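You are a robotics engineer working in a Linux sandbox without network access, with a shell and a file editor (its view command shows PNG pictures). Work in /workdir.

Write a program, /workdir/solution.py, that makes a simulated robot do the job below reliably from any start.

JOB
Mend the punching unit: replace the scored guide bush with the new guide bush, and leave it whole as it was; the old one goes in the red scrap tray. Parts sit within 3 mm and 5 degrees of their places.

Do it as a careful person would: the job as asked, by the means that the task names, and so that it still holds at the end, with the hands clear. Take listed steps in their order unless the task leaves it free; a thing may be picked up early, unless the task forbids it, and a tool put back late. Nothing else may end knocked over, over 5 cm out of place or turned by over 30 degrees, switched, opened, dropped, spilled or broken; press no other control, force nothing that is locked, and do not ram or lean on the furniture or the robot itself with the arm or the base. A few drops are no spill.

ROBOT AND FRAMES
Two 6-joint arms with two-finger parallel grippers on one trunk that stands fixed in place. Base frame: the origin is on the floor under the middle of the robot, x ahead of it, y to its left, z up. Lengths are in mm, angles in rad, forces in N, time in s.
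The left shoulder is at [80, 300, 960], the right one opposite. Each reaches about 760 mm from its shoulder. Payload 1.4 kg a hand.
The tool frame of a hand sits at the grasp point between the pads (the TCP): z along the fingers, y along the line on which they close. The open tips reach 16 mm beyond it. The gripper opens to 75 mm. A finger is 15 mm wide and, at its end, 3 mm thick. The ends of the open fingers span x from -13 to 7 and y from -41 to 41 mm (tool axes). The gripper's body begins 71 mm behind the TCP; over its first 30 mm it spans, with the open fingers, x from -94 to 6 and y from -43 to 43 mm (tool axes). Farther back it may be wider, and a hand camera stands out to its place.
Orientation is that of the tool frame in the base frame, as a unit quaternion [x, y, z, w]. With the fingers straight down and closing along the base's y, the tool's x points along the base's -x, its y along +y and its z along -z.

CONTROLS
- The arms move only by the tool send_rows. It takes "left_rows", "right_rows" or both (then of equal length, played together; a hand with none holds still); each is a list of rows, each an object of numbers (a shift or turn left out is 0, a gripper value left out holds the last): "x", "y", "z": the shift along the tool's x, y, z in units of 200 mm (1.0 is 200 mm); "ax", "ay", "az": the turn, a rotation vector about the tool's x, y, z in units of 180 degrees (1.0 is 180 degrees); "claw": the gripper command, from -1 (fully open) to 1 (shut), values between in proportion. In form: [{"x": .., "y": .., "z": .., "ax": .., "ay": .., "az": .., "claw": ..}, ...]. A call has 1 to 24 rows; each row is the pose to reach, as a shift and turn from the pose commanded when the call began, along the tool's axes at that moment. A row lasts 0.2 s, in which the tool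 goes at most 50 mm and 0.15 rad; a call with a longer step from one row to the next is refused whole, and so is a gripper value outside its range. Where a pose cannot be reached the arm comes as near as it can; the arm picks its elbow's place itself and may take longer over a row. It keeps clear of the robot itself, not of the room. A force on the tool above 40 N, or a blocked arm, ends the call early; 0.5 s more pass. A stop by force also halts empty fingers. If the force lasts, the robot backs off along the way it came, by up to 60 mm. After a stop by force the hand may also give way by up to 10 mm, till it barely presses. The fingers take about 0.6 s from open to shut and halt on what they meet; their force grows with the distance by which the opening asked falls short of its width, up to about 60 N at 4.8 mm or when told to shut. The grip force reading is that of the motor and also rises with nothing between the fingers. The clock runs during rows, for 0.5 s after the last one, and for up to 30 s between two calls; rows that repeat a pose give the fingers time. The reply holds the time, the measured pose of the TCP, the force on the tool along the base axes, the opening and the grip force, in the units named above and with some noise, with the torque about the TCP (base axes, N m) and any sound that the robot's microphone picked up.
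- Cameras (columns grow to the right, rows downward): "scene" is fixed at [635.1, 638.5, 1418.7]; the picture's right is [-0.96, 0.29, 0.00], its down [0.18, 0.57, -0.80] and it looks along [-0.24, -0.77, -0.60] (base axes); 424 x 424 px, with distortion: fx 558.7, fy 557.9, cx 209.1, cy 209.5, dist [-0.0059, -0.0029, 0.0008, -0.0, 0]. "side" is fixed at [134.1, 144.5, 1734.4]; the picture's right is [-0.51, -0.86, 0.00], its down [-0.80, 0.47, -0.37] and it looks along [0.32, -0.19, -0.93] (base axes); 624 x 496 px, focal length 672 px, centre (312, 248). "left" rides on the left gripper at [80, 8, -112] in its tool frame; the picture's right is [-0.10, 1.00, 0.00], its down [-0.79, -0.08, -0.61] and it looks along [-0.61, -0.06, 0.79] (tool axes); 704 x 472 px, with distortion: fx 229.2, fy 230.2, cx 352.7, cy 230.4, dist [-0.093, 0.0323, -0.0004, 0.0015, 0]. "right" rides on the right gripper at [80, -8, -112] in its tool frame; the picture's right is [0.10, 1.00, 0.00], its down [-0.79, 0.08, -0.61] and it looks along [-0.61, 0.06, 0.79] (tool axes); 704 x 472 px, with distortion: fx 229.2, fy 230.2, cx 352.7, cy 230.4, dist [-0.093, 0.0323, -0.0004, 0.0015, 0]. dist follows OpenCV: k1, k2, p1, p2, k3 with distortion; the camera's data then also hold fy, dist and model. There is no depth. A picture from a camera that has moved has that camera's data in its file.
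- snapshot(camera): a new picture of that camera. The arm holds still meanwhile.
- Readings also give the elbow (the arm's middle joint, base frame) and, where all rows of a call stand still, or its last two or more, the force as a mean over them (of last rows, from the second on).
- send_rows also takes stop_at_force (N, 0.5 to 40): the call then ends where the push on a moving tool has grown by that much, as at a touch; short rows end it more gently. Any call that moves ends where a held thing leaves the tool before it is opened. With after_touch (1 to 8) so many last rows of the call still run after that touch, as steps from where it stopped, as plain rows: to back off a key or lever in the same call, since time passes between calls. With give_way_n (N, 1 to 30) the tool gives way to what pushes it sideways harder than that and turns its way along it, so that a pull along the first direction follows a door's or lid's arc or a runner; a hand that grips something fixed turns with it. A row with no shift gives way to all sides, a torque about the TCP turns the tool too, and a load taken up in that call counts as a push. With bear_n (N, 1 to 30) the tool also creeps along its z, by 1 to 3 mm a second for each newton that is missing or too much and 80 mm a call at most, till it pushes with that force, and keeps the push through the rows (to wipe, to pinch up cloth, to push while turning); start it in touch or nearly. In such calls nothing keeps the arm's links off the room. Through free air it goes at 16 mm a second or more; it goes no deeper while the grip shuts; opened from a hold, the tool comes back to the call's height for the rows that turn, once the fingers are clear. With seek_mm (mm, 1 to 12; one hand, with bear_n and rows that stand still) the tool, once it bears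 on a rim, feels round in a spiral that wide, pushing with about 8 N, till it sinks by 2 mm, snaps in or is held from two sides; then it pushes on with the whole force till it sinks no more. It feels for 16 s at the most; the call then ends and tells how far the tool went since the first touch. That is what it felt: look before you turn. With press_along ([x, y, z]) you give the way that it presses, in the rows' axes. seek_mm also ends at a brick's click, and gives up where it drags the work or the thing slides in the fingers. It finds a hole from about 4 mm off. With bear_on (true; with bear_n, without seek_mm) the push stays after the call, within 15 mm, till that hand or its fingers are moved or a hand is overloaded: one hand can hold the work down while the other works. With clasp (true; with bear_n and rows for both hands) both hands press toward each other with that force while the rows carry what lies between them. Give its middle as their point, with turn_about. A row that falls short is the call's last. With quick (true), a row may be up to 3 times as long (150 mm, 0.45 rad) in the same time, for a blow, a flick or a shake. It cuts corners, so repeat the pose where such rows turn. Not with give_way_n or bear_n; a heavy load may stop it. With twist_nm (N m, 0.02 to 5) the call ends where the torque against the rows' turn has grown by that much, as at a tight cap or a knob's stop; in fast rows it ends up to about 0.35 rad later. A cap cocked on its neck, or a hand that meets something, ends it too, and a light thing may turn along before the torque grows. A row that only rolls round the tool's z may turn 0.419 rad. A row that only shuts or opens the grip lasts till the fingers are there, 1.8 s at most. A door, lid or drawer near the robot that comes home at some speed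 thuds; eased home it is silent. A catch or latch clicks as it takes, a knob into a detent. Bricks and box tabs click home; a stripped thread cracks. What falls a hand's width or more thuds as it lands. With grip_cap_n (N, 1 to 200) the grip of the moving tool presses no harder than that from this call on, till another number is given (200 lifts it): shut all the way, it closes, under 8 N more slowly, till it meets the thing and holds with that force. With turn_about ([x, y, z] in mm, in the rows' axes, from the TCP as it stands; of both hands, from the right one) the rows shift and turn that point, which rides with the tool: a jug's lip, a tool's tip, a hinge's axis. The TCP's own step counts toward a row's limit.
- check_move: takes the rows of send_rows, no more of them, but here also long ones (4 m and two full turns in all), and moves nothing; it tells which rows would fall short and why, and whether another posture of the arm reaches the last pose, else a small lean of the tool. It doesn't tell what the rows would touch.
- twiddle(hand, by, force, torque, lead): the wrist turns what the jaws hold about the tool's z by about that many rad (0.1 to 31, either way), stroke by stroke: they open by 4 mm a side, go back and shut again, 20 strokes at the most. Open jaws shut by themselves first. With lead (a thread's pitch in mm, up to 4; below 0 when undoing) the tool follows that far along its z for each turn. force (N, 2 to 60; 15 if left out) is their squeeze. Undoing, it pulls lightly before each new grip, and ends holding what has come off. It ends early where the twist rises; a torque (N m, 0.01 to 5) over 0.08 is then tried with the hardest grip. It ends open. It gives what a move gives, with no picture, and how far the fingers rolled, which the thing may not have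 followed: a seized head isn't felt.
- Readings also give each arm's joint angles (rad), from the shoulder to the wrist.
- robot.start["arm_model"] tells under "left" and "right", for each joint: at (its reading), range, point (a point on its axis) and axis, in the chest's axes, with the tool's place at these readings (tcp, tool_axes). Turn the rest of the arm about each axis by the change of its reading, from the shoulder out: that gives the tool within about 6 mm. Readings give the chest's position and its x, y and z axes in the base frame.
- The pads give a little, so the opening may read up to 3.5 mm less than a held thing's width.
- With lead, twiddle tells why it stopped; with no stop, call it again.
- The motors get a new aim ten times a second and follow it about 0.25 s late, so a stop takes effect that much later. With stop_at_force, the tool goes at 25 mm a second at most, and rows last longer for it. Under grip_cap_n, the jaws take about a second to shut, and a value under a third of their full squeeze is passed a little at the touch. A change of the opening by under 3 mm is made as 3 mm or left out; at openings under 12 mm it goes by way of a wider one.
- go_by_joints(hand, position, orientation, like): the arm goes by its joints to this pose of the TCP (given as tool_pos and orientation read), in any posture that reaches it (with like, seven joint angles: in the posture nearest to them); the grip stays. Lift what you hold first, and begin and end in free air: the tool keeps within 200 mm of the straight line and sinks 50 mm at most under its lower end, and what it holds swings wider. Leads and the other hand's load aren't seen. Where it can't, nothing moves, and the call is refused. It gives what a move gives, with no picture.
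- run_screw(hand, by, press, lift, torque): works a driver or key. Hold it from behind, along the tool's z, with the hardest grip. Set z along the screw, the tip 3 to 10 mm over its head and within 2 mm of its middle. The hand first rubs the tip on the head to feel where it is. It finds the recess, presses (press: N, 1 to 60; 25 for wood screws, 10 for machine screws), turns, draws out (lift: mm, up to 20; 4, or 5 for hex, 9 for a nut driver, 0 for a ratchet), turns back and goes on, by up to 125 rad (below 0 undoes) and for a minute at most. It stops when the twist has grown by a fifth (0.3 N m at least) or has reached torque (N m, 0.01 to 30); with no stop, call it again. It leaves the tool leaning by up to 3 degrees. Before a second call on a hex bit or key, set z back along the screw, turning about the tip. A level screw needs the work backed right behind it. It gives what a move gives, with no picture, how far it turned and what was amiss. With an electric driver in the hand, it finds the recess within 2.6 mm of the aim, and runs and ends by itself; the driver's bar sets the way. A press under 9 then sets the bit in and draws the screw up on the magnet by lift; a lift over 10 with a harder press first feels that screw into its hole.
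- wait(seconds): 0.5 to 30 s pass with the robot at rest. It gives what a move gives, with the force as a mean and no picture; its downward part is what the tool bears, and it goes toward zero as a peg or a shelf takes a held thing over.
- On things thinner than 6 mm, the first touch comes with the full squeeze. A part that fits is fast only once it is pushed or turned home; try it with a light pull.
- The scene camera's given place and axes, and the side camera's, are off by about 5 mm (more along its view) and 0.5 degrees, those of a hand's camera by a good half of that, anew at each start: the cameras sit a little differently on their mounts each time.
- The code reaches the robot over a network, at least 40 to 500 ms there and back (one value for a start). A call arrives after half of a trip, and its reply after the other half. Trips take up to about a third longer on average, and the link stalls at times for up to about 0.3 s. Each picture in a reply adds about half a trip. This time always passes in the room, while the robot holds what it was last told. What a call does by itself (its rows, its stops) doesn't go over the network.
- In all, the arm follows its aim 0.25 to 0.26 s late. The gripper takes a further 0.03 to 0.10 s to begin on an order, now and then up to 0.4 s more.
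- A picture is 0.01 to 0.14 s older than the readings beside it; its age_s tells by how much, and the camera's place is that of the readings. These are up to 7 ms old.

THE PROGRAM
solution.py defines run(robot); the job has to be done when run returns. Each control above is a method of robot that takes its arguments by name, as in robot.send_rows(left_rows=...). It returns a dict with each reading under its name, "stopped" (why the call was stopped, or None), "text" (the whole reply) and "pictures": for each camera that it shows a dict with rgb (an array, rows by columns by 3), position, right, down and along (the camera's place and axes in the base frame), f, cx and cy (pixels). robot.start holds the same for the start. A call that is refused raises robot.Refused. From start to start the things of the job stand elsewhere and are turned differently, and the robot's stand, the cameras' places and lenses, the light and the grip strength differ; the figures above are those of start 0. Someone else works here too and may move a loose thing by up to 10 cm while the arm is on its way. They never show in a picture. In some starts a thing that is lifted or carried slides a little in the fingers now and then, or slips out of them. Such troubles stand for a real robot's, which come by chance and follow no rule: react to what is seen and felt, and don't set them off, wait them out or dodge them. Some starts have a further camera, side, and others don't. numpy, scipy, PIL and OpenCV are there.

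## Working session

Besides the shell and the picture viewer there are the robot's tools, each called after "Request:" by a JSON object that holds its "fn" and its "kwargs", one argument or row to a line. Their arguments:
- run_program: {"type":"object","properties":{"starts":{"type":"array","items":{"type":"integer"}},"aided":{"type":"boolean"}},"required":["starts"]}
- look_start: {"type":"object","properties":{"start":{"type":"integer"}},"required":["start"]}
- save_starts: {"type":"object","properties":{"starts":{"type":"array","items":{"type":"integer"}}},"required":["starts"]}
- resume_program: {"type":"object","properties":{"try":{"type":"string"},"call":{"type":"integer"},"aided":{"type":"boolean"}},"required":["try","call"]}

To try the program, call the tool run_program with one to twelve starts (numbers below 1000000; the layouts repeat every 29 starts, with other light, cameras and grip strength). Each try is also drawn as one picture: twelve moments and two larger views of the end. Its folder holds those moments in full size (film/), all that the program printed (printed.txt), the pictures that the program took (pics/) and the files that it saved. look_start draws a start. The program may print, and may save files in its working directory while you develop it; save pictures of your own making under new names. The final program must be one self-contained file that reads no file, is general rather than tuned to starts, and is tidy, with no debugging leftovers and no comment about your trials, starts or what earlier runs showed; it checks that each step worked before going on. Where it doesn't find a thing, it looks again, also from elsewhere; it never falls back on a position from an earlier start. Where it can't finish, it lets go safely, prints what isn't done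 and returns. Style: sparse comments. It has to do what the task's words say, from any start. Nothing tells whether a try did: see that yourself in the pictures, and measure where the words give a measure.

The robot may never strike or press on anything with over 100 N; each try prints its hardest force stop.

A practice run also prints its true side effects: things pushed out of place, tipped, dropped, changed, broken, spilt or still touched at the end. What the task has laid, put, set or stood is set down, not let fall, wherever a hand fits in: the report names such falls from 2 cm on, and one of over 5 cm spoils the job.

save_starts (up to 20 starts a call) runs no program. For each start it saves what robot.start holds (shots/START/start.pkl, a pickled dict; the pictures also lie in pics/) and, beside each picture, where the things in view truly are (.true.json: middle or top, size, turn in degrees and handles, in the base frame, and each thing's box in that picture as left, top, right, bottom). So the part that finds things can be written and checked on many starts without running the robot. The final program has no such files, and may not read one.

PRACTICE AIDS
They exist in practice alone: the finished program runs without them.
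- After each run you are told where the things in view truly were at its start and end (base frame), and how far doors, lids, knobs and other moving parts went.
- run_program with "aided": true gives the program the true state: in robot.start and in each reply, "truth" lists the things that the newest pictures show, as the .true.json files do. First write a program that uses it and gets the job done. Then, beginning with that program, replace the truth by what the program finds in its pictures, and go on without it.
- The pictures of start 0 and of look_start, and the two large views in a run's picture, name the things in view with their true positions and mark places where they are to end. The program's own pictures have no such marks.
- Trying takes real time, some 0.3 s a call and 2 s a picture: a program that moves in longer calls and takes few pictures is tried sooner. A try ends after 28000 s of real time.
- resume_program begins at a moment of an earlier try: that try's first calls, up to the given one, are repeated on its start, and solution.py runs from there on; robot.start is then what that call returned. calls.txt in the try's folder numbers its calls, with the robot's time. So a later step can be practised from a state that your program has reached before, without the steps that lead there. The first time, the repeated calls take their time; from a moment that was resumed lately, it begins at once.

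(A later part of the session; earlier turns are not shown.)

```bash
cd /workdir && wc -l dev/p*.py && cat dev/p1_core.py
```

```text
  288 dev/p1_core.py
  327 dev/p2_shapes.py
  336 dev/p3_hand.py
  682 dev/p4_job.py
   10 dev/peck.py
    6 dev/pics.py
 1649 total
from contextlib import suppress
from itertools import islice, product
import pickle, sys  #D

import cv2
import numpy as np
from scipy.spatial.transform import Rotation

X, Y, Z = np.eye(3)
I3 = np.eye(3)
rad = np.radians


def vec(*v):
    return np.array(v, float)


def norm(v):
    return np.linalg.norm(v, axis=-1)


def unit(v):
    return v / (norm(v)[..., None] + 1e-12)


def rot(v):
    return cv2.Rodrigues(np.asarray(v, float))[0]


def rotvec(R):
    return Rotation.from_matrix(R).as_rotvec()


def turn(a):
    return rot(Z * a)


def lean(yaw, pitch):
    """Tool axes with the fingers down, swung forward by pitch and heading along yaw."""
    return turn(yaw) @ rot(-Y * pitch) @ np.diag([-1.0, 1.0, -1.0])


def bearing(v):
    return np.arctan2(v[1], v[0])


def heading_of(R):
    return bearing(np.cross(R[:, 1], Z))


def pitch_of(R):
    return np.arctan2(-R[2, 0], -R[2, 2])


def spread(shift, angle):
    return np.diag(np.r_[np.broadcast_to(shift, 3), rad(np.broadcast_to(angle, 3))] ** 2)


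class Trouble(Exception):
    pass


class Missed(Trouble):
    """A step failed, but the part's place is known."""


class Astray(Trouble):
    """A part is not where it was thought to be."""


class Picture:
    def __init__(self, pic):
        self.img = pic["rgb"].astype(np.float32)
        self.R = Rotation.from_matrix(np.column_stack([pic["right"], pic["down"], pic["along"]])).as_matrix()
        self.t = np.array(pic["position"], float)
        self.f = vec(pic["f"], pic.get("fy", pic["f"]))
        self.c = vec(pic["cx"], pic["cy"])
        self.dist = np.array(pic.get("dist", np.zeros(5)), float)
        self.blurred = {}

    def slopes(self, blur):
        if blur not in self.blurred:
            soft = cv2.GaussianBlur(np.log(self.img + 12), (0, 0), blur)
            self.blurred[blur] = [cv2.Sobel(soft, -1, *d) * blur / 4 for d in ((1, 0), (0, 1))]
        return self.blurred[blur]

    def project(self, P):
        Q = (P - self.t) @ self.R
        z = np.maximum(Q[..., 2], 1.0)
        x, y = Q[..., 0] / z, Q[..., 1] / z
        r = np.minimum(x * x + y * y, 9.0)
        k1, k2, p1, p2, k3 = self.dist
        g = 1 + r * (k1 + r * (k2 + r * k3))
        uv = np.stack([x * g + 2 * p1 * x * y + p2 * (r + 2 * x * x), y * g + p1 * (r + 2 * y * y) + 2 * p2 * x * y], -1)
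        return np.clip(uv * self.f + self.c, -3000, 3000)

    def rays(self, uv):
        K = np.array([[self.f[0], 0, self.c[0]], [0, self.f[1], self.c[1]], [0, 0, 1]])
        xy = cv2.undistortPoints(np.asarray(uv, float).reshape(-1, 1, 2), K, self.dist).reshape(-1, 2)
        return np.c_[xy, np.ones(len(xy))] @ self.R.T

    def on_level(self, uv, z):
        d = self.rays(uv)
        return self.t + d * ((z - self.t[2]) / np.minimum(d[:, 2], -1e-3))[:, None]

    def inside(self, uv, margin=5):
        h, w = self.img.shape[:2]
        return (uv[..., 0] > margin) & (uv[..., 0] < w - 1 - margin) & (uv[..., 1] > margin) & (uv[..., 1] < h - 1 - margin)


def sample(img, uv):
    flat = uv.reshape(-1, 2).astype(np.float32)
    grid = np.resize(flat, (len(flat) // 1024 + 1, 1024, 2))
    out = cv2.remap(img, grid, None, cv2.INTER_LINEAR, borderMode=cv2.BORDER_REPLICATE)
    return out.reshape((-1,) + img.shape[2:])[:len(flat)].reshape(uv.shape[:-1] + img.shape[2:])


# An outline has one row per point: place, tangent, way inward, colour gained inward, 1 for a thin line.
ANY, GREEN, RED = vec(0, 0, 0), vec(-1, 1, 0), vec(1, -1, 0)
DARK, YELLOW = -vec(0.3, 0.3, 0.3), vec(0, 1, -1)


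def marks(P, T, D, colour, thin=0):
    cols = [np.broadcast_to(np.asarray(a, float), P.shape) for a in (P, T, D, colour)]
    return np.hstack(cols + [np.full((len(P), 1), float(thin))])


def line(a, b, inward, colour, thin=0, step=3.0, trim=2.0):
    a, b = vec(*a), vec(*b)
    length = norm(b - a)
    s = np.linspace(trim, length - trim, max(2, int(length / step)))
    return marks(a + s[:, None] * unit(b - a), unit(b - a), inward, colour, thin)


def normals(pic, edges, R, p):
    P = edges[:, :3] @ R.T + p
    uv = pic.project(P)
    along = unit(pic.project(P + 0.2 * edges[:, 3:6] @ R.T) - uv)
    n = along[:, ::-1] * (1, -1)
    n *= np.sign((n * (pic.project(P + 0.2 * edges[:, 6:9] @ R.T) - uv)).sum(1))[:, None]
    return P, uv, n


def find_edges(pic, edges, uv, n, reach):
    """Offset along the normal, and weight, of the picture's edge that best suits each point."""
    s = np.arange(-reach - 1.5, reach + 1.6, 0.5)
    at = uv[:, None] + np.arange(s[0] - 2.5, s[-1] + 2.6, 0.5)[:, None] * n[:, None]
    side = (n[:, ::-1] * (1, -1))[:, None]
    row = sum(sample(pic.img, at + k * side) for k in (-1.2, 0, 1.2)) / 3
    colour = edges[:, None, 9:12]

    def response(row):
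        step = row[:, 7:-3] + row[:, 6:-4] - row[:, 4:-6] - row[:, 3:-7]
        groove = row[:, 10:] + row[:, :-10] - 2 * row[:, 5:-5]
        change = np.where(edges[:, 12, None, None] > 0, groove, step)
        return np.where(norm(colour) > 0, (change * colour).sum(2), 0.4 * norm(change))

    e = 3 * response(row) / (row[:, 7:-3].mean(2) + row[:, 3:-7].mean(2) + row.mean((1, 2))[:, None] + 30)
    peaks = e[:, 3:-3] * (e[:, 3:-3] >= e[:, 2:-4]) * (e[:, 3:-3] >= e[:, 4:-2])
    i, k = np.arange(len(uv)), (peaks * (1 - 0.5 * (s[3:-3] / reach) ** 2)).argmax(1)
    weight = np.clip(peaks[i, k] / 0.25, 0, 1) * (peaks[i, k] > 0.06)
    # Blur shifts an edge toward its dark side, except in linear light.
    e = response((row / 255) ** 2.2)
    k = k + 1 + e[i[:, None], k[:, None] + np.arange(1, 6)].argmax(1)
    a, b, c = e[i, k - 1], e[i, k], e[i, k + 1]
    return s[k] + 0.5 * np.clip((a - c) / (2 * np.minimum(a - 2 * b + c, -1e-9)), -0.5, 0.5), weight


def fit_pose(pic, outline, R, p, cov, pivot=None, hidden=None, reaches=(5, 3, 2, 2), start=None):
    """Pulls a body's outline onto the picture's edges. cov is the doubt in its shift and its turn about pivot."""
    pivot = p if pivot is None else pivot
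    prior = np.linalg.inv(cov)
    x = np.zeros(6) if start is None else start.copy()

    def pose(x):
        Q = rot(x[3:])
        return Q @ R, pivot + Q @ (p - pivot) + x[:3]

    info, share, count = prior, 0.0, 0
    for reach in reaches:
        R1, p1 = pose(x)
        edges = outline(R1.T @ (pic.t - p1))
        P, uv, n = normals(pic, edges, R1, p1)
        seen = pic.inside(uv) if hidden is None else pic.inside(uv) & ~hidden(P)
        if seen.sum() < 8:
            return Fit(*pose(x), x, cov, 0.0, 0)
        edges, uv, n = edges[seen], uv[seen], n[seen]
        offset, weight = find_edges(pic, edges, uv, n, reach)
        goal = uv + n * offset[:, None]

        def miss(x):
            R2, p2 = pose(x)
            return ((pic.project(edges[:, :3] @ R2.T + p2) - goal) * n).sum(1)

        for _ in range(3):
            r = miss(x)
            J = np.column_stack([(miss(x + h) - r) / h.sum() for h in np.diag([1e-2] * 3 + [1e-4] * 3)])
            w = weight / (1 + (r / max(0.5, reach / 4)) ** 2) / 0.7 ** 2
            info = J.T @ (J * w[:, None]) + prior
            x = x - np.linalg.solve(info, J.T @ (w * r) + prior @ x)
        good = (weight > 0) & (np.abs(miss(x)) < 0.9)
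        share, count = good.mean(), int(good.sum())
    return Fit(*pose(x), x, np.linalg.inv(info), share, count)


class Fit:
    def __init__(self, R, p, x, cov, share, count):
        self.R, self.p, self.x, self.cov, self.share, self.count = R, p, x, cov, share, count


def match(pic, outline, spots, R, blur, hidden):
    """For each spot: how well the outline suits the picture's edges there, and the share of it that is in sight."""
    gx, gy = pic.slopes(blur)
    out = np.zeros((2, len(spots)))
    tiles = np.unique(np.floor((spots - spots.min(0, initial=np.inf)) / 45), axis=0, return_inverse=True)[1].ravel()
    for tile in np.unique(tiles):
        these = tiles == tile
        middle = spots[these].mean(0)
        edges = outline((pic.t - middle) @ R)
        edges = edges[edges[:, 12] == 0]
        edges = edges[::len(edges) // 70 + 1]
        if not len(edges):
            continue
        P, _, n = normals(pic, edges, R, middle)
        uv = pic.project(P + (spots[these] - middle)[:, None])
        a, b = sample(gx, uv), sample(gy, uv)
        across, along = a * n[:, :1] + b * n[:, 1:], a * n[:, 1:] - b * n[:, :1]
        colour, u, v = edges[:, 9:12], (across ** 2).sum(2), (along ** 2).sum(2)
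        gain = (across * colour).sum(2)
        score = np.where(norm(colour) > 0, gain / np.sqrt(gain ** 2 + (along * colour).sum(2) ** 2 + 0.05 ** 2),
                         (u - v) / (u + v + 0.07 ** 2))
        seen = pic.inside(uv, 2) if hidden is None else pic.inside(uv, 2) & ~hidden(P)
        out[:, these] = (score * seen).mean(1), seen.mean(1)
    return out


def sweep(pic, outline, spots, turns=(I3,), blur=1.0, hidden=None):
    """Scores the outline at each spot and in each turn; yields (score, R, p), best first and well apart."""
    spots = spots[pic.inside(pic.project(spots), -20)]
    scores, seen = np.stack([match(pic, outline, spots, R, blur, hidden) for R in turns], 2)
    scores /= np.maximum(seen, 0.65)
    while scores.size and scores.max() > 0:
        i, k = np.unravel_index(scores.argmax(), scores.shape)
        yield scores[i, k], turns[k], spots[i]
        scores[np.ix_(norm(spots - spots[i]) < 20, [np.trace(R.T @ turns[k]) > 2.8 for R in turns])] = 0


def yaws(step, span=360):
    return [turn(a) for a in rad(np.arange(0, span, step))]


def grid(centre, reach, step):
    x, y = (np.arange(-r, r + 0.1, step) for r in np.broadcast_to(reach, 2))
    return centre + np.stack(np.meshgrid(x, y, [0.0]), -1).reshape(-1, 3)


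class Arm:
    def __init__(self, model, chest):
        keep = [i for i, a in enumerate(model["axis"]) if norm(vec(*a)) > 0.5]
        self.keep = keep
        self.q0 = vec(*model["at"])[keep]
        self.limits = np.array(model["range"])[keep]
        self.points = np.array(model["point"])[keep] + chest
        self.axes = unit(np.array(model["axis"])[keep])
        self.tcp = vec(*model["tcp"]) + chest
        self.R0 = Rotation.from_matrix(np.array(model["tool_axes"]).T).as_matrix()

    def forward(self, q):
        R, t, points, axes = I3, np.zeros(3), [], []
        for point, axis, a in zip(self.points, self.axes, q - self.q0):
            points.append(R @ point + t)
            axes.append(R @ axis)
            Q = rot(axis * a)
            t, R = t + R @ (point - Q @ point), R @ Q
        p = R @ self.tcp + t
        return p, R @ self.R0, np.vstack([np.cross(axes, p - np.array(points)).T, np.array(axes).T])

    def inverse(self, p, R, q):
        scale = vec(1, 1, 1, 200, 200, 200)
        for _ in range(40):
            p1, R1, J = self.forward(q)
            e = np.r_[p - p1, rotvec(R @ R1.T)] * scale
            if norm(e) < 0.01:
                break
            J = J * scale[:, None]
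            dq = np.linalg.solve(J.T @ J + 4 * np.eye(6), J.T @ e)
            q = np.clip(q + dq * min(1, 0.4 / np.abs(dq).max()), self.limits[:, 0], self.limits[:, 1])
        return q, norm(e)
```

```bash
cd /workdir && cat dev/p2_shapes.py
```

```text
def finger_outline(gap):
    out = []
    for s in (-1, 1):
        tip, end, corner, front, kink, heel = ((x, s * (gap / 2 + u), z) for x, u, z in (
            (6.4, 0, 13.8), (6.4, 2.5, 13.8), (-6.5, 0, 14.1), (-33.6, 0, -25), (6.5, 7.3, -12.7), (6.3, 22.1, -48)))
        out += [line(tip, end, -Z, DARK, step=0.8, trim=0.7), line(tip, corner, s * Y, DARK, step=4, trim=3),
                line(corner, front, s * Y, DARK), line(end, kink, -s * Y, DARK), line(kink, heel, -s * Y, DARK)]
    return np.vstack(out)


def circle(z, r, colour=ANY, x=0.0, inward=0.0):
    a = np.linspace(0, 2 * np.pi, int(4 * r), endpoint=False)
    out = np.c_[np.cos(a), np.sin(a), 0 * a]
    return marks(r * out + vec(x, 0, z), out[:, [1, 0, 2]] * (-1, 1, 0), inward - out, colour)


def flanks(eye, steps):
    for (low, high, r, colour), s in product(steps, (-1, 1)):
        if high - low > 3 and norm(eye[:2]) > r:
            way = turn(s * np.arccos(r / norm(eye[:2]))) @ unit(eye * (1, 1, 0))
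            yield line(r * way + low * Z, r * way + high * Z, -way, colour, step=1.8, trim=1.2)


def behind_cylinder(eye, P, low, high, r):
    d = eye - P
    ends = (vec(low, high)[:, None] - P[:, 2]) / np.where(np.abs(d[:, 2]) < 1e-6, 1e-6, d[:, 2])
    first, last = np.maximum(ends.min(0), 0), np.minimum(ends.max(0), 1)
    s = np.clip(-(P[:, :2] * d[:, :2]).sum(1) / ((d[:, :2] ** 2).sum(1) + 1e-9), first, last)
    return (first < last) & (norm(P[:, :2] + s[:, None] * d[:, :2]) < r)


def behind_box(eye, P, low, high):
    d = np.where(np.abs(eye - P) < 1e-6, 1e-6, eye - P)
    a, b = (low - P) / d, (high - P) / d
    return np.maximum(np.minimum(a, b).max(1), 0) < np.minimum(np.maximum(a, b).min(1), 1)


class Round:
    """A turned part along z: cylinders (low, high, radius, colour or None if not drawn) and bores (z, radius).
    level is the fingertips' height on it when it stands, lying its tilt in degrees when it lies."""

    def __init__(self, steps, bores=(), level=0.0, lying=90.0):
        self.steps, self.level, self.lying = steps, level, rad(lying)
        self.high = max(step[1] for step in steps)
        low, high, self.radius, _ = max(steps, key=lambda step: step[2])
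        self.waist = (low + high) / 2
        self.drawn = [step for step in steps if step[3] is not None]
        self.rims = np.vstack([circle(z, r) for low, high, r, _ in self.drawn for z in (low, high)[high - low < 3:]]
                              + [circle(z, r, DARK) for z, r in bores])
        self.hoops = np.vstack([circle(z, r, 1.0 * (r > 6), inward=inward)[::3] for low, high, r, _ in steps for z, inward in ((low, Z), (high, -Z))])
        self.hull = np.array([r * R[0] + z * Z for low, high, r, _ in steps
                              for z in np.linspace(low, high, 2 + int((high - low) / 20)) for R in yaws(45)])

    def hides(self, eye, P, grow=-0.1):
        return np.any([behind_cylinder(eye, P, low - grow, high + grow, r + grow) for low, high, r, _ in self.steps], 0)

    def aside(self, P, R):
        axis = R[:2, 2]
        s = np.clip(P[..., :2] @ axis / (axis @ axis + 1e-9), 0, self.high)
        return norm(P[..., :2] - s[..., None] * axis) - self.radius

    def outline(self, eye):
        out = np.vstack([self.rims, *flanks(eye, self.drawn)])
        return out[~self.hides(eye, out[:, :3])]

    def silhouette(self, eye, hue):
        out = np.vstack([self.hoops, *flanks(eye, [(low, high, r, 1.0 * (r > 6)) for low, high, r, _ in self.steps])])
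        out[:, 9:12] *= hue
        P = out[:, :3]
        return out[~self.hides(eye, P, -0.3) & ~self.hides(2 * P - eye, P, -0.3) & (np.abs(out[:, 3:6] @ unit(eye)) < 0.87)]


class Box:
    """An upright box standing on z = 0, with further marks on its top."""

    def __init__(self, x, y, high, colour=ANY, top=()):
        self.hull = np.array([(x[0], y[0], 0), (x[1], y[1], high)], float)
        self.high, self.colour, self.top = high, colour, list(top)

    def hides(self, eye, P, grow=-0.1):
        return behind_box(eye, P, self.hull[0] - grow, self.hull[1] + grow)

    def aside(self, P, R):
        d = np.maximum(self.hull[0] - P @ R, P @ R - self.hull[1])[..., :2]
        return norm(np.maximum(d, 0)) + np.minimum(d.max(-1), 0)

    def outline(self, eye):
        (x0, y0, _), (x1, y1, h) = self.hull
        ring = [vec(x0, y0, 0), vec(x1, y0, 0), vec(x1, y1, 0), vec(x0, y1, 0)]
        sides = [(a, b, np.cross(Z, unit(b - a))) for a, b in zip(ring, ring[1:] + ring[:1])]
        facing = [(eye - a) @ inward < 0 for a, _, inward in sides]
        out = list(self.top)
        for i, (a, b, inward) in enumerate(sides):
            out.append(line(a + h * Z, b + h * Z, inward, ANY if facing[i] else self.colour))
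            if facing[i]:
                out.append(line(a, b, Z, self.colour))
            if facing[i] != facing[i - 1]:
                out.append(line(a, a + h * Z, b - a if facing[i] else inward, self.colour))
        return np.vstack(out)


class Thing:
    """A shape and its place; p is None while the place is unknown. A part has its home in the unit."""

    def __init__(self, name, shape, home=None, hue=None):
        self.name, self.shape, self.whole, self.home, self.hue = name, shape, shape, home, hue
        self.R, self.p = I3, None

    def hides(self, eye, P):
        return self.shape.hides((eye - self.p) @ self.R, (P - self.p) @ self.R, 1.5) & (self.shape is not TRAY)

    def aside(self, P):
        return self.shape.aside(P - self.p, self.R)

    def top(self):
        return self.p[2] + (self.shape.hull @ self.R[2]).max()

    def gap_to(self, P):
        side, above = self.aside(P), P[:, 2] - self.top()
        if self.shape is TRAY:
            side = np.abs(side + 2) - 2
        return np.where((side > 0) & (above > 0), np.hypot(side, above), np.maximum(side, above))

    def upright(self):
        return self.R[2, 2] > 0.97

    def waist(self):
        return self.p + self.shape.waist * self.R[:, 2]


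def punch_shape(collar):
    return Round([(0.8, collar, 4.95, ANY), (collar, collar + 10, 16.8, ANY), (collar + 10, 90, 4.95, ANY),
                  (90, 101.7, 11, DARK), (101.7, 103.7, 9.4, DARK)], level=collar + 1.5, lying=88)


def bush_shape(colour):
    return Round([(0, 3, 11, None), (3, 38.7, 12, colour), (38.7, 48, 17.7, colour), (48, 55, 7.6, None)], [(55, 5.5)], 40, 80.5)


# The unit's own frame is the world: origin on the bench under the punch, y from the nose to the back, z up.
TOP, NOSE, BACK, HALF = 82.0, -25.8, 136.8, 26.0
BENCH, TRAY_FLOOR, WIDE_HOLE = 740.0, 4.0, -65.7
FRAME = Box((-HALF, HALF), (NOSE, BACK), TOP)
HOLE = circle(30, 5.9, DARK)
BLOCK = Box((-95.7, 28.3), (-26, 26), 30, ANY, [HOLE, circle(30, 12.65, DARK, WIDE_HOLE)])
TRAY = Box((-65, 65), (-50, 50), 28, RED)
OLD_BUSH, NEW_BUSH = bush_shape(ANY), bush_shape(YELLOW)
SPRING = Round([(0, 1.2, 15, None), (1.2, 34, 15.75, RED)], [(0, 8.4), (34, 8.4)], 10)
PUNCH = punch_shape(80)
BARE_PUNCH = Round([(0.8, 90, 4.95, ANY), (90, 101.7, 11, DARK), (101.7, 103.7, 9.4, DARK)], lying=84)
HEAD = Round([(0, 11.7, 10.85, DARK), (11.7, 13.7, 9.4, DARK)])
COLLAR = Round([(0, 10, 16.7, ANY), (10, 22, 4.95, ANY), (22, 66, 5, None), (66, 104, 11, None)], level=2)
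STACK = Round([(82, 92, 18, ANY), (92, 126, 15.8, RED), (126, 136, 17, ANY), (136, 150, 11, DARK)])


def frame_outline(eye):
    s = 1.0 if eye[0] > 0 else -1.0
    far, rim, face = -s * 24.9, s * 25.25, s * HALF
    out = [line((rim, NOSE, 81.25), (rim, BACK, 81.25), Z, GREEN, 1)]
    if eye[2] > TOP + 10:
        out.append(line((far, NOSE, TOP), (far, BACK, TOP), s * X, GREEN))
    for y, inward, ledges in ((NOSE, Y, (TOP, 50, 28.4)), (BACK, -Y, (TOP,))):
        if (y - eye[1]) * inward[1] > 15:
            out += [line((far, y, z), (-far, y, z), -Z, ANY) for z in ledges]
            out += [line((-s * 24.6, y, low), (-s * 24.6, y, high), s * X, GREEN) for low, high in ((1, 26), (52, 80))]
        elif (y - eye[1]) * inward[1] < 0 and eye[2] > TOP + 10:
            out.append(line((far, y, TOP), (-far, y, TOP), inward, GREEN))
    if abs(eye[0]) > HALF + 15:
        out += [line((face, 135.5, 1), (face, 135.5, 80.5), -Y, GREEN), line((face, -24.4, 0.8), (face, 135.5, 0.8), Z, GREEN),
                line((face, -24.5, 52), (face, -24.5, 80.5), Y, GREEN), line((face, -24.3, 1), (face, -24.3, 26), Y, GREEN),
                line((rim, NOSE, 27.7), (rim, 66, 27.7), Z, GREEN, 1)]
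        if s < 0:
            out += [line((face, 66, 24), (face, 122, 24), -Z, -DARK), line((face, 66, 4.3), (face, 66, 24), Y, -DARK),
                    line((face, 121.9, 4.3), (face, 121.9, 24), -Y, -DARK)]
    return np.vstack(out)


def seek_frame(pic, hidden, reach=56):
    """Rough shift and turn of the frame's outline that best fits the green in the picture."""
    soft = cv2.GaussianBlur(pic.img, (0, 0), 1)
    green = np.clip((soft[..., 1] - soft[..., 0]) / (soft.sum(2) + 20) * 10, 0, 1)
    green = cv2.GaussianBlur(green, (0, 0), 2)
    edges = frame_outline(pic.t)
    edges = edges[(edges[:, 12] == 0) & (edges[:, 10] == 1) & ~hidden(edges[:, :3]) & pic.inside(pic.project(edges[:, :3]))]
    if len(edges) < 8:
        return []
    middle = edges[:, :3].mean(0)
    sight = unit(middle - pic.t)
    shifts = np.mgrid[-reach:reach + 1:2, -reach:reach + 1:2].reshape(2, -1).T
    found = []
    for roll in rad([-8, -4, 0, 4, 8]):
        for depth in (-24, -12, 0, 12, 24):
            R = rot(sight * roll)
            p = middle - R @ middle + sight * depth
            _, uv, n = normals(pic, edges, R, p)
            at = uv + shifts[:, None]
            score = (sample(green, at + 3 * n) - sample(green, at - 3 * n)).sum(1)
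            centre = pic.project(middle) + shifts[score.argmax()]
            swing = rot(np.cross(sight, unit(pic.rays(centre)[0])))
            found.append((score.max(), swing @ R, pic.t + swing @ (p - pic.t)))
    return [f[1:] for f in sorted(found, key=lambda f: -f[0])[:4]]


def unit_outline(eye):
    frame, stack = frame_outline(eye), STACK.outline(eye)
    return np.vstack([frame[~STACK.hides(eye, frame[:, :3])], stack[np.abs(stack[:, 5]) > 0.5]])


def seek_unit(pic, hidden):
    """The unit's best fit anywhere on the bench, for a picture placed in the base frame."""
    soft = cv2.GaussianBlur(pic.img, (0, 0), 2)
    green = (soft[..., 1] - np.maximum(soft[..., 0], soft[..., 2])) / (soft.sum(2) + 20)
    spots = grid(vec(450, 0, BENCH), (400, 750), 8)
    uv = pic.project(spots + 60 * Z)
    spots = spots[pic.inside(uv) & (sample(cv2.dilate(green, np.ones((9, 9))), uv) > 0.02)]
    fits = []
    for score, R, p in islice(sweep(pic, unit_outline, spots, yaws(10), 2.5, hidden), 5):
        fit = fit_pose(pic, frame_outline, R, p, spread(15, 4), p + R @ vec(0, 55, 50),
                       lambda P: hidden(P) | STACK.hides((pic.t - p) @ R, (P - p) @ R, 2), (8, 6, 4, 3, 2))
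        fit.score = score  #D
        if score > 0.55 and fit.share > 0.78 and fit.count > 120:
            fits.append(fit)
    return max(fits, key=lambda f: f.count * f.share, default=None)


def tint(pic, spots, r, z, hue):
    """How much more of a hue there is in a ring at each spot than round about it."""
    inner, outer = (np.log(sample(pic.img, pic.project(spots[..., None, :] + ring[::len(ring) // 16, :3])) + 8) @ hue
                    for ring in (circle(z, r), circle(0, 2 * r + 30)))
    return inner.mean(-1) - np.median(outer, -1)


def seek(pic, thing, centre, reach, hidden):
    """The best fit within reach of centre and on its level, or None. A turned part keeps its tilt."""
    shape, blur = thing.shape, max(1.0, 300 / norm(centre - pic.t))
    if shape is BLOCK:
        holes = islice(sweep(pic, lambda eye: HOLE, grid(centre, reach, 2), blur=0.8 * blur, hidden=hidden), 8)
        found = [c for _, _, p in holes for c in islice(sweep(pic, shape.outline, p[None], yaws(4), 1.2 * blur, hidden), 1)]
        least = 0.56
    elif shape is TRAY:
        spots = grid(centre, reach, 6)
        spots = spots[tint(pic, spots, 32, 15, RED) > 0.2]
        found, least = list(islice(sweep(pic, shape.outline, spots, yaws(6, 180), 2 * blur, hidden), 2)), 0.6
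    else:
        spots = grid(centre, reach, 3 if reach > 30 else 1.5)
        if shape is NEW_BUSH and reach > 30:
            spots = spots[tint(pic, spots, 13, 48, YELLOW) > 0.15]
        outline = shape.outline if thing.upright() else lambda eye: shape.silhouette(eye, thing.hue)
        found, least = list(islice(sweep(pic, outline, spots, [thing.R], blur, hidden), 2)), 0.42
    for score, R, p in sorted(found, key=lambda c: -c[0])[:2]:
        fit = fit_pose(pic, shape.outline, R, p, spread((4, 4, 0.01), (0.01, 0.01, 3)), None, hidden, (4, 3, 2, 2))
        pic.log['notes'].append(('seek', round(score, 2), round(fit.share, 2), fit.count, fit.p.round(1)))  #D
        if score > least and fit.share > (0.3 if shape is TRAY else 0.45):
            return fit
    return None


def coloured(views, hue, P):
    """How much each point stands out by a hue, in the view where it does so least."""
    least = np.full(len(P), np.inf)
    for pic, hidden in views:
        uv = pic.project(P)
        shade = cv2.GaussianBlur(np.log(pic.img + 8) @ hue, (0, 0), 2)
        shade = cv2.dilate(shade - cv2.blur(shade, (71, 71)), np.ones((5, 5)))
        least = np.minimum(least, np.where(pic.inside(uv) & ~hidden(P), sample(shade, uv), np.inf))
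    return np.where(least < np.inf, least, -np.inf)


def seek_fallen(views, shape, hue, centre, ground, holes):
    """The best (merit, R, p) for a turned part that stands, lies or leans near centre, or stands in one of the holes."""
    def outline(eye):
        return shape.silhouette(eye, hue)

    def scored(R, spots, likely):
        score, seen = sum(match(pic, outline, spots, R, 2.5, hidden) for pic, hidden in views)
        return [(s, likely, R, p) for s, p in zip(score / np.maximum(seen, 1.4) + 0.1 * likely, spots) if s > 0.35]

    spots = grid(centre * (1, 1, 0), 140, 4)
    colour = np.max([coloured(views, hue, spots + (ground(spots) + z)[:, None] * Z) for z in (14, shape.waist)], 0)
    spots, found = spots[np.argsort(-colour)[:400]], scored(I3, holes, True)
    for tilt in (0, shape.lying, *rad((22, 42, 62)), *rad(np.linspace(102, 180, 5 * (shape is not SPRING)))):
        for R in yaws(360 / (1 + int(shape.high * np.sin(tilt) / 3))):
            R = R @ rot(Y * tilt)
            hull = (shape.hull - shape.waist * Z) @ R.T
            z = (ground(spots[:, None] + hull) - hull[:, 2]).max(1)
            found += scored(R, spots + z[:, None] * Z - shape.waist * R[:, 2], tilt in (0, shape.lying))
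    best, tried = (0, I3, centre), []
    for _, likely, R, p in sorted(found, key=lambda c: -c[0])[:2000]:
        rivals = [A is R for kind, A, a in tried if kind == likely and norm(a - p) < 50]
        if len(tried) > 24 or len(rivals) > 3 or sum(rivals) > 1:
            continue
        tried.append((likely, R, p))
        cov = doubt = spread((3, 3, 0.3), (0.5, 0.5, 5)) if likely else spread(3, 6)
        total = np.zeros(3)
        for k, (pic, hidden) in enumerate(views * 3):
            fit = fit_pose(pic, shape.outline, R, p, cov, p + shape.waist * R[:, 2], hidden, (6, 4, 2) if k < 3 else (4, 2, 2))
            R, p, cov = fit.R, fit.p, fit.cov + 0.15 * doubt
            if k >= 2 * len(views):
                score, seen = match(pic, outline, p[None], R, 1.5, hidden)[:, 0]
                total += score, fit.share * seen, seen
        merit = total[:2].sum() / max(total[2], 1.4) + 0.1 * likely
        pic.log['notes'].append(('any', round(np.degrees(np.arccos(R[2, 2]))), round(float(total[0] / max(total[2], 1.4)) + 0.1 * likely, 2), round(float(total[1] / max(total[2], 1.4)), 2), p + R[:, 2] * shape.high / 2, 0))  #D
        if merit > best[0]:
            best = merit, R, p
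    return best


def seek_slid(pic, part, hidden):
    """The best fit of a held part that may have slid down in the fingers or swung about their line."""
    found, waist, jaws = [], part.waist(), pic.axes[:, 1]
    for R in [rot(jaws * a) @ part.R for a in rad(np.arange(-28, 29, 4))]:
        spots = waist - part.shape.waist * R[:, 2] + np.arange(-14, 7, 1.5)[:, None] * Z
        found += islice(sweep(pic, part.shape.outline, spots, [R], hidden=hidden), 1)
    _, R, p = max(found, key=lambda c: c[0], default=(0, part.R, part.p))
    cov = np.zeros((6, 6))
    cov[3:, 3:] = np.outer(jaws, jaws) * rad(3) ** 2
    return fit_pose(pic, part.shape.outline, R, p, cov + spread((1, 1, 2), 0.3), p + part.shape.waist * R[:, 2], hidden, (4, 3, 2, 2))


def slid(pic, shape, R, p, span, hidden=None):
    """How far along its axis from p the shape is seen."""
    spots = p + np.arange(*span, 0.5)[:, None] * R[:, 2]
    score, _, place = next(sweep(pic, shape.outline, spots, [R], 0.8, hidden), (0, R, p))
    pic.log['notes'].append(('along', round(score, 2), round((place - p) @ R[:, 2], 1)))  #D
    return (place - p) @ R[:, 2] if score > 0.3 else np.inf
```

```bash
cd /workdir && cat dev/p3_hand.py
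```

```text
LOG = []  #D
# For each joint: the lag from friction, the least step it makes (rad), and its stiffness (N mm / rad).
PLAY = vec(3, 15, 11, 11, 5, 6) / 1000
COARSE = vec(0, 6, 0, 0, 6, 10) / 1000
STIFF = vec(80, 80, 80, 10, 10, 10) * 1000


def hand_points(gap):
    """Points on the outside of fingers, gripper and camera, in the tool frame."""
    rings = ((16, -4, 3), (6, -13, 5), (-4, -20, 6), (-14, -27, 8), (-25, -34, 13), (-37, -48, 18), (-48, -62, 22), (-60, -78, 22))
    points = [(x, s * (gap / 2 + u), z) for z, front, wide in rings for s in (-1, 1)
              for x, u in ((7, 0), (7, wide), (front, 0), (front, wide), (front / 2, wide))]
    points += [(x, y, z) for x in (7, -25, -60, -94) for y in (-45, -20, 0, 20, 45) for z in (-71, -101)]
    points += [(x, y, z) for x, z in ((35, -100), (62, -95), (85, -88), (103, -103), (105, -125)) for y in (-28, -10, 10, 28)]
    return np.array(points, float)


def behind_hand(eye, P, gap):
    hidden = behind_box(eye, P, vec(-94, -60, -101), vec(10, 60, -58))
    for s in (-1, 1):
        for front, wide, back, tip in ((-8, 6, -14, 16), (-20, 9, -14, 4), (-36, 15, -30, -10), (-62, 22, -60, -24)):
            y = sorted((s * (gap / 2 - 1), s * (gap / 2 + wide)))
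            hidden |= behind_box(eye, P, vec(front, y[0], back), vec(8, y[1], tip))
    return hidden


def between(start, end, step):
    """Poses on the straight way to end."""
    (p0, R0), (p1, R1) = start, end
    twist = rotvec(R1 @ R0.T)
    n = int(max(norm(p1 - p0) / step, norm(twist) / 0.09)) + 1
    return [(p0 + (p1 - p0) * k / n, rot(twist * k / n) @ R0) for k in range(1, n + 1)]


class Hand:
    """One arm. Its readings are tied to the world by an error (shift, turn) and the unit's place (yaw, origin)."""

    def __init__(self, robot, side, things):
        self.robot, self.side, self.things = robot, side, things
        self.arm = Arm(robot.start["arm_model"][side], vec(*robot.start["chest position"]))
        self.shoulder = self.arm.points[0]
        self.take(robot.start)
        self.aim, self.goal, self.lead, self.trim = self.q, self.q, np.zeros(6), np.zeros(6)
        self.state, self.doubt, self.last_look, self.held = np.zeros(10), None, (self.p, self.R), None
        pic = Picture(robot.start["pictures"][side])
        self.cam_R, self.cam_t = self.R.T @ pic.R, self.R.T @ (pic.t - self.p)
        self.mount, self.mount_looks = Fit(I3, np.zeros(3), np.zeros(6), spread(3.5, 0.3), 0, 0), 0
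        self.calibrate(pic)

    def calibrate(self, pic):
        """Finds how the camera sits on its mount from the open fingers in its picture."""
        pic.R, pic.t = self.cam_R, self.cam_t
        edges, start, reaches = finger_outline(74.85), None, (2, 2)
        if not self.mount_looks:
            light = cv2.GaussianBlur(np.log(pic.img.mean(2) + 10), (0, 0), 1)
            _, _, n = normals(pic, edges, I3, np.zeros(3))
            shifts = np.mgrid[-10:11:2, -10:11, -9:10:3].reshape(3, -1).T
            uv = pic.project(edges[:, :3] + shifts[:, None])
            best = (sample(light, uv - 2 * n) - sample(light, uv + 2 * n)).mean(1).argmax()
            start, reaches = np.r_[shifts[best], 0.0, 0.0, 0.0], (4, 2, 2)
        fit = fit_pose(pic, lambda eye: edges, self.mount.R, self.mount.p, self.mount.cov, None, None, reaches, start)
        if fit.share > 0.7:
            self.mount, self.mount_looks = fit, self.mount_looks + 1
        LOG.append(('mount', self.side, fit.p, rotvec(fit.R), fit.share))  #D

    def take(self, reply):
        self.reply = reply  #D
        self.p = vec(*reply[self.side + "_tool_pos"])
        self.R = Rotation.from_quat(reply[self.side + "_orientation"]).as_matrix()
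        self.q = self.arm.inverse(self.p, self.R, vec(*reply[self.side + "_joint angles"])[self.arm.keep])[0]
        self.gap = reply[self.side + "_finger_gap"]

    def settle(self, place):
        """Starts afresh from a rough place of the unit; what stands beside it stays where it was."""
        W = turn(-place[0])
        for thing in self.things:
            if thing.p is not None and thing is not self.held and FRAME.aside(thing.p, I3) > 0:
                p = W @ (turn(self.state[6]) @ thing.p + self.state[7:] - place[1:])
                thing.R, thing.p = W @ turn(self.state[6]) @ thing.R, vec(*p[:2], thing.p[2])
        self.state = np.r_[np.zeros(6), place]
        self.doubt = np.diag(np.r_[[8.0] * 3, rad([3, 3, 3, 5]), 35, 35, 8] ** 2)

    def swing(self, p):
        return turn(bearing(p - self.shoulder))

    def to_world(self, p, R, state=None):
        e = self.state if state is None else state
        A, W = self.swing(p), turn(-e[6])
        return W @ (p + A @ e[:3] - e[7:]), W @ rot(A @ e[3:6]) @ R

    def to_read(self, p, R):
        e = self.state
        true = turn(e[6]) @ p + e[7:]
        A = self.swing(true - self.swing(true) @ e[:3])
        return true - A @ e[:3], rot(-A @ e[3:6]) @ turn(e[6]) @ R

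    def pose(self):
        return self.to_world(self.p, self.R)

    def outward(self, p):
        return (p - turn(-self.state[6]) @ (self.shoulder - self.state[7:])) * (1, 1, 0)

    def heading(self, p):
        return bearing(self.outward(p))

    def reaches(self, p, R):
        q, miss = self.arm.inverse(*self.to_read(p, R), self.q)
        return miss < 1 and q[1] > -0.55 and q[2] > 0.8 and min((q - self.arm.limits[:, 0]).min(), (self.arm.limits[:, 1] - q).min()) > 0.07

    def eased(self, p, R):
        """The orientation nearest to R, leaning along the arm, in which p can be reached."""
        across = turn(self.heading(p)) @ -Y
        for a in sorted(range(-21, 43, 3), key=abs):
            if self.reaches(p, rot(across * rad(a)) @ R):
                return rot(across * rad(a)) @ R
        raise Missed("a place is out of the arm's reach")

    def send(self, aims, gap=None):
        """Plays the joints' aims. False if the arm was stopped or fell short."""
        fine = []
        for a, b in zip([self.aim] + aims, aims):
            (p0, R0, _), (p1, R1, _) = self.arm.forward(a), self.arm.forward(b)
            n = int(max(norm(p1 - p0) / 36, norm(rotvec(R1 @ R0.T)) / 0.12)) + 1
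            fine += [a + (b - a) * k / n for k in range(1, n + 1)]
        for i in range(0, len(fine), 24):
            p0, R0, _ = self.arm.forward(self.aim)
            rows = []
            for self.aim in fine[i:i + 24]:
                p, R, _ = self.arm.forward(self.aim)
                rows.append(dict(zip(("x", "y", "z", "ax", "ay", "az"), np.r_[(p - p0) @ R0 / 200, rotvec(R0.T @ R) / np.pi].tolist())))
                if gap is not None:
                    rows[-1]["claw"] = float(1 - gap / 37.5)
            reply = self.robot.send_rows(**{self.side + "_rows": rows})
            self.take(reply)
            LOG.append(('send', self.side, reply, p, R, self.pose(), {}, len(rows), self.trim.copy()))  #D
            stopped = reply["stopped"] or "out of reach" in reply["text"]
            if stopped:
                self.aim = self.goal = self.q
            if self.held and self.gap < self.held.width - 5:
                part = self.held
                part.p, self.held = self.foot(), None
                LOG.append(('drop', part.name, part.p))  #D
                raise Astray(f"the {part.name} slipped out of the fingers")
            if stopped:
                return False
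        return True

    def jaws(self, gap):
        return self.send([self.aim] * 3, gap)

    def lever(self, q):
        """How the joints move the held part's foot, or else the TCP."""
        _, R, J = self.arm.forward(q)
        return J[:3] + np.cross(J[3:].T, R @ self.held.in_p if self.held else np.zeros(3)).T

    def follow(self, poses, gap=None, gain=0.5):
        """Goes through poses, leading each joint by its friction; gain is the share of the miss that later aims make up for."""
        aims = []
        for pose in poses:
            q = self.arm.inverse(*self.to_read(*pose), self.goal)[0]
            self.lead, self.goal = np.clip(self.lead + 3 * (q - self.goal), -PLAY, PLAY), q
            aims.append(q + self.lead + self.trim)
        if not self.send(aims, gap):
            return False
        if norm(self.planned()[0] - self.pose()[0]) > 30:
            self.goal = self.q
            self.send([self.q])
            raise Missed("the hand was held off by something")
        # Base, elbow and wrist pitch stand in for the other joints, which would jump over small misses.
        miss, J = self.goal - self.q, self.lever(self.q)
        small = np.clip(miss, -COARSE, COARSE)
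        miss[[0, 2, 3]] += np.linalg.lstsq(J[:, [0, 2, 3]], J @ small, rcond=0.03)[0]
        self.trim = np.clip(self.trim + gain * (miss - small), -0.035, 0.035)
        return True

    def planned(self):
        return self.to_world(*self.arm.forward(self.goal)[:2])

    def move(self, p, R, step=4.0, gain=0.5):
        return self.follow(between(self.planned(), (p, R), step), gain=gain)

    def descend(self, p, R):
        """Comes down in short steps until the hand is truly at p's height."""
        for height in (6, 4, 2, 0.5, -1, -2.5, -4):
            if self.pose()[0][2] > p[2] + 1 and self.planned()[0][2] > p[2] + height:
                self.move(p + height * Z, R)

    def bear(self, p, R, force, rows=4):
        """Aims beyond a pose by so much that the soft joints push with this force there."""
        self.goal = self.arm.inverse(*self.to_read(p, R), self.goal)[0]
        way = np.linalg.solve(self.arm.forward(self.goal)[2], np.r_[Z * np.sign(force[2]), 0, 0, 0])
        self.lead = np.clip(10 * way, -PLAY, PLAY) * (0, 1, 1, 0, 0, 0)
        aim = self.goal + self.lead + self.trim + self.lever(self.goal).T @ turn(self.state[6]) @ force / STIFF
        return self.send([self.aim + (aim - self.aim) * k / rows for k in range(1, rows + 1)])

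    def relax(self):
        self.bear(*self.pose(), np.zeros(3), 2)

    def foot(self):
        p, R = self.pose()
        return p + R @ self.held.in_p

    def upright_pitch(self):
        return np.arctan2(-self.held.in_R[0, 2], -self.held.in_R[2, 2])

    def carry_pose(self, base, heading):
        """The pose in which the held part stands upright at base."""
        R = lean(heading, self.upright_pitch())
        R = rot(np.cross(R @ self.held.in_R[:, 2], Z)) @ R
        return base - R @ self.held.in_p, R

    def floor(self, p, R, margin):
        """The lowest height of the TCP over p at which hand and load stay clear of everything."""
        P = hand_points(self.gap)
        if self.held:
            P = np.vstack([P, self.held.shape.hull @ self.held.in_R.T + self.held.in_p])
        P = P @ R.T + p * (1, 1, 0)
        heights = [-P[:, 2].min()]
        for thing in self.things:
            if thing is not self.held and thing.p is not None:
                heights += list(thing.top() - P[thing.aside(P) < margin, 2])
        return max(heights) + margin

    def path(self, *stops):
        """Poses through the stops, raised over everything in the way."""
        margin = 18 + min(10 * norm(rotvec(stops[-1][1] @ stops[0][1].T)) ** 2, 20)
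        poses = [stops[0]] + [pose for pair in zip(stops, stops[1:]) for pose in between(*pair, 20)]
        floors = np.array([self.floor(*pose, margin) for pose in poses])
        z = np.array([max(floors[max(k - 2, 0):k + 3].max(), p[2]) for k, (p, _) in enumerate(poses)])
        z = np.minimum(np.maximum.accumulate(z), np.maximum.accumulate(z[::-1])[::-1])
        return [(vec(*p[:2], h), R) for (p, R), h in zip(poses + poses[-1:], np.r_[z, max(floors[-1], poses[-1][0][2])])]

    def low_path(self, start, end):
        """The way on which the held part hangs least high over the bench: straight, or round the near side."""
        def exposure(poses):
            feet = np.array([p + R @ self.held.in_p for p, R in poses])
            return norm(np.diff(feet, axis=0)) @ (feet[1:, 2] + 20)

        best = self.path(start, end)
        (p0, R0), (p1, R1) = start, end
        for share, x in product((0.15, 0.5, 0.85), (-66, -90)):
            via = vec(x, p0[1] + share * (p1[1] - p0[1]), min(p0[2], p1[2])), rot(share * rotvec(R1 @ R0.T)) @ R0
            poses = self.path(start, via, end)
            if exposure(poses) < 0.9 * exposure(best) and all(self.reaches(*pose) for pose in poses[1:-2]):
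                best = poses
        return best

    def travel(self, p, R, gap=None):
        """Goes to p, or to the lowest clear place above it."""
        for _ in range(2):
            poses = (self.low_path if self.held else self.path)(self.pose(), (p, R))
            if poses[0][0][2] > self.pose()[0][2] + 6:
                self.rise(poses[0][0][2] - self.pose()[0][2])
            poses = [(a, self.eased(a, A)) for a, A in poses[1:]]
            if self.follow([pose for pair in zip([self.pose()] + poses, poses) for pose in between(*pair, 12 if self.held else 30)], gap):
                return
            self.rise(40)
        raise Missed("the arm was stopped on its way")

    def rise(self, height):
        p, R = self.pose()
        with suppress(Missed):
            R = self.eased(p + height * Z, R)
        self.move(p + height * Z, R, 8)

    def stand_by(self, swing, pitch):
        """Goes up and back to a post before the shoulder, turned outward by swing."""
        swing *= np.sign(self.shoulder[1])
        post = self.shoulder * (1, 1, 0) + turn(swing) @ vec(230, 0, 1050), lean(swing, pitch)
        up = vec(*self.p[:2], max(self.p[2], 1020)), self.R
        poses = between((self.p, self.R), up, 30) + between(up, post, 30)
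        self.follow([self.to_world(*pose) for pose in poses], None if self.held else 75)

    def hider(self, pic, but=None):
        def hidden(P):
            out = behind_hand(pic.eye, (P - pic.tcp) @ pic.axes, self.gap)
            for thing in self.things:
                if thing is not but and thing.p is not None:
                    out |= thing.hides(pic.t, P)
            return out
        return hidden

    def place(self, pic, state):
        pic.tcp, pic.axes = self.to_world(*pic.read, state)
        pic.R, pic.t = pic.axes @ pic.tilt, pic.tcp + pic.axes @ pic.eye
        if self.held:
            self.held.R, self.held.p = pic.axes @ self.held.in_R, pic.tcp + pic.axes @ self.held.in_p
        return pic.tcp, pic.axes

    def snapshot(self):
        raw = self.robot.snapshot(camera=self.side)
        pic = Picture(raw["pictures"][self.side])
        pic.raw = raw  #D
        R = pic.R @ self.cam_R.T
        pic.read = pic.t - R @ self.cam_t, R
        if self.gap > 74 and self.mount_looks < 5:
            self.calibrate(pic)
        pic.tilt, pic.eye = self.mount.R.T @ self.cam_R, self.mount.R.T @ (self.cam_t - self.mount.p)
        self.place(pic, self.state)
        return pic

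    def look(self):
        """A picture, placed in the world by the frame's edges in it."""
        pic = self.snapshot()
        (p0, R0), self.last_look = self.last_look, pic.read
        moved = norm(pic.read[0] - p0) + 250 * norm(rotvec(pic.read[1] @ R0.T)) ** 2
        self.doubt += np.diag(np.r_[[1.2 + 0.02 * moved] * 3, rad([0.15 + 0.004 * moved] * 3), 0.001, 0.1, 0.1, 0] ** 2)
        steps = np.diag([1e-2] * 3 + [1e-4] * 4 + [1e-2] * 3)
        near = [self.place(pic, self.state + h) for h in steps]
        tcp, axes = self.place(pic, self.state)
        H = -np.column_stack([np.r_[a - tcp, rotvec(A @ axes.T)] / h.sum() for (a, A), h in zip(near, steps)])
        cov, hidden = H @ self.doubt @ H.T, self.hider(pic, self.things[0])
        fit = fit_pose(pic, frame_outline, I3, np.zeros(3), cov, tcp, hidden, (7, 4, 2, 2))
        if fit.share < 0.88:
            for R, p in seek_frame(pic, hidden):
                start = np.r_[p - tcp + R @ tcp, rotvec(R)]
                other = fit_pose(pic, frame_outline, I3, np.zeros(3), cov, tcp, hidden, (8, 5, 3, 2, 2), start)
                fit = other if other.count > fit.count else fit
        surprise = fit.x @ np.linalg.solve(cov, fit.x)
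        pic.placed = fit.share > (0.62 if surprise < 50 else 0.76) and fit.count > 30
        if pic.placed:
            gain = self.doubt @ H.T @ np.linalg.inv(cov)
            true_p, true_R = tcp - fit.R.T @ fit.x[:3], fit.R.T @ axes
            for _ in range(3):
                a, A = self.place(pic, self.state)
                self.state = self.state - gain @ np.r_[true_p - a, rotvec(true_R @ A.T)]
            self.doubt = self.doubt - gain @ (cov - fit.cov) @ gain.T
        self.place(pic, self.state)
        self.note(pic, next(f for f in (sys._getframe(i).f_code.co_name for i in range(1, 7)) if f not in ('look', 'watch', 'view', '<genexpr>')), fit); pic.log['surprise'] = surprise  #D
        return pic

    def note(self, pic, tag, fit=None):  #D
        pic.log = dict(R=pic.R, t=pic.t, tcp=pic.tcp, axes=pic.axes, share=fit.share if fit else 0, count=fit.count if fit else 0, state=self.state.copy(), p=pic.read[0], Rr=pic.read[1], gap=self.gap, eye=pic.eye, tilt=pic.tilt, side=self.side, things={t.name: (t.R, t.p) for t in self.things}, steps={t.name: t.shape.steps for t in self.things[3:]}, held=self.held and self.held.name, notes=[])  #D
        LOG.append(('look', tag, pic.raw, self.reply, pic.log))  #D
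```

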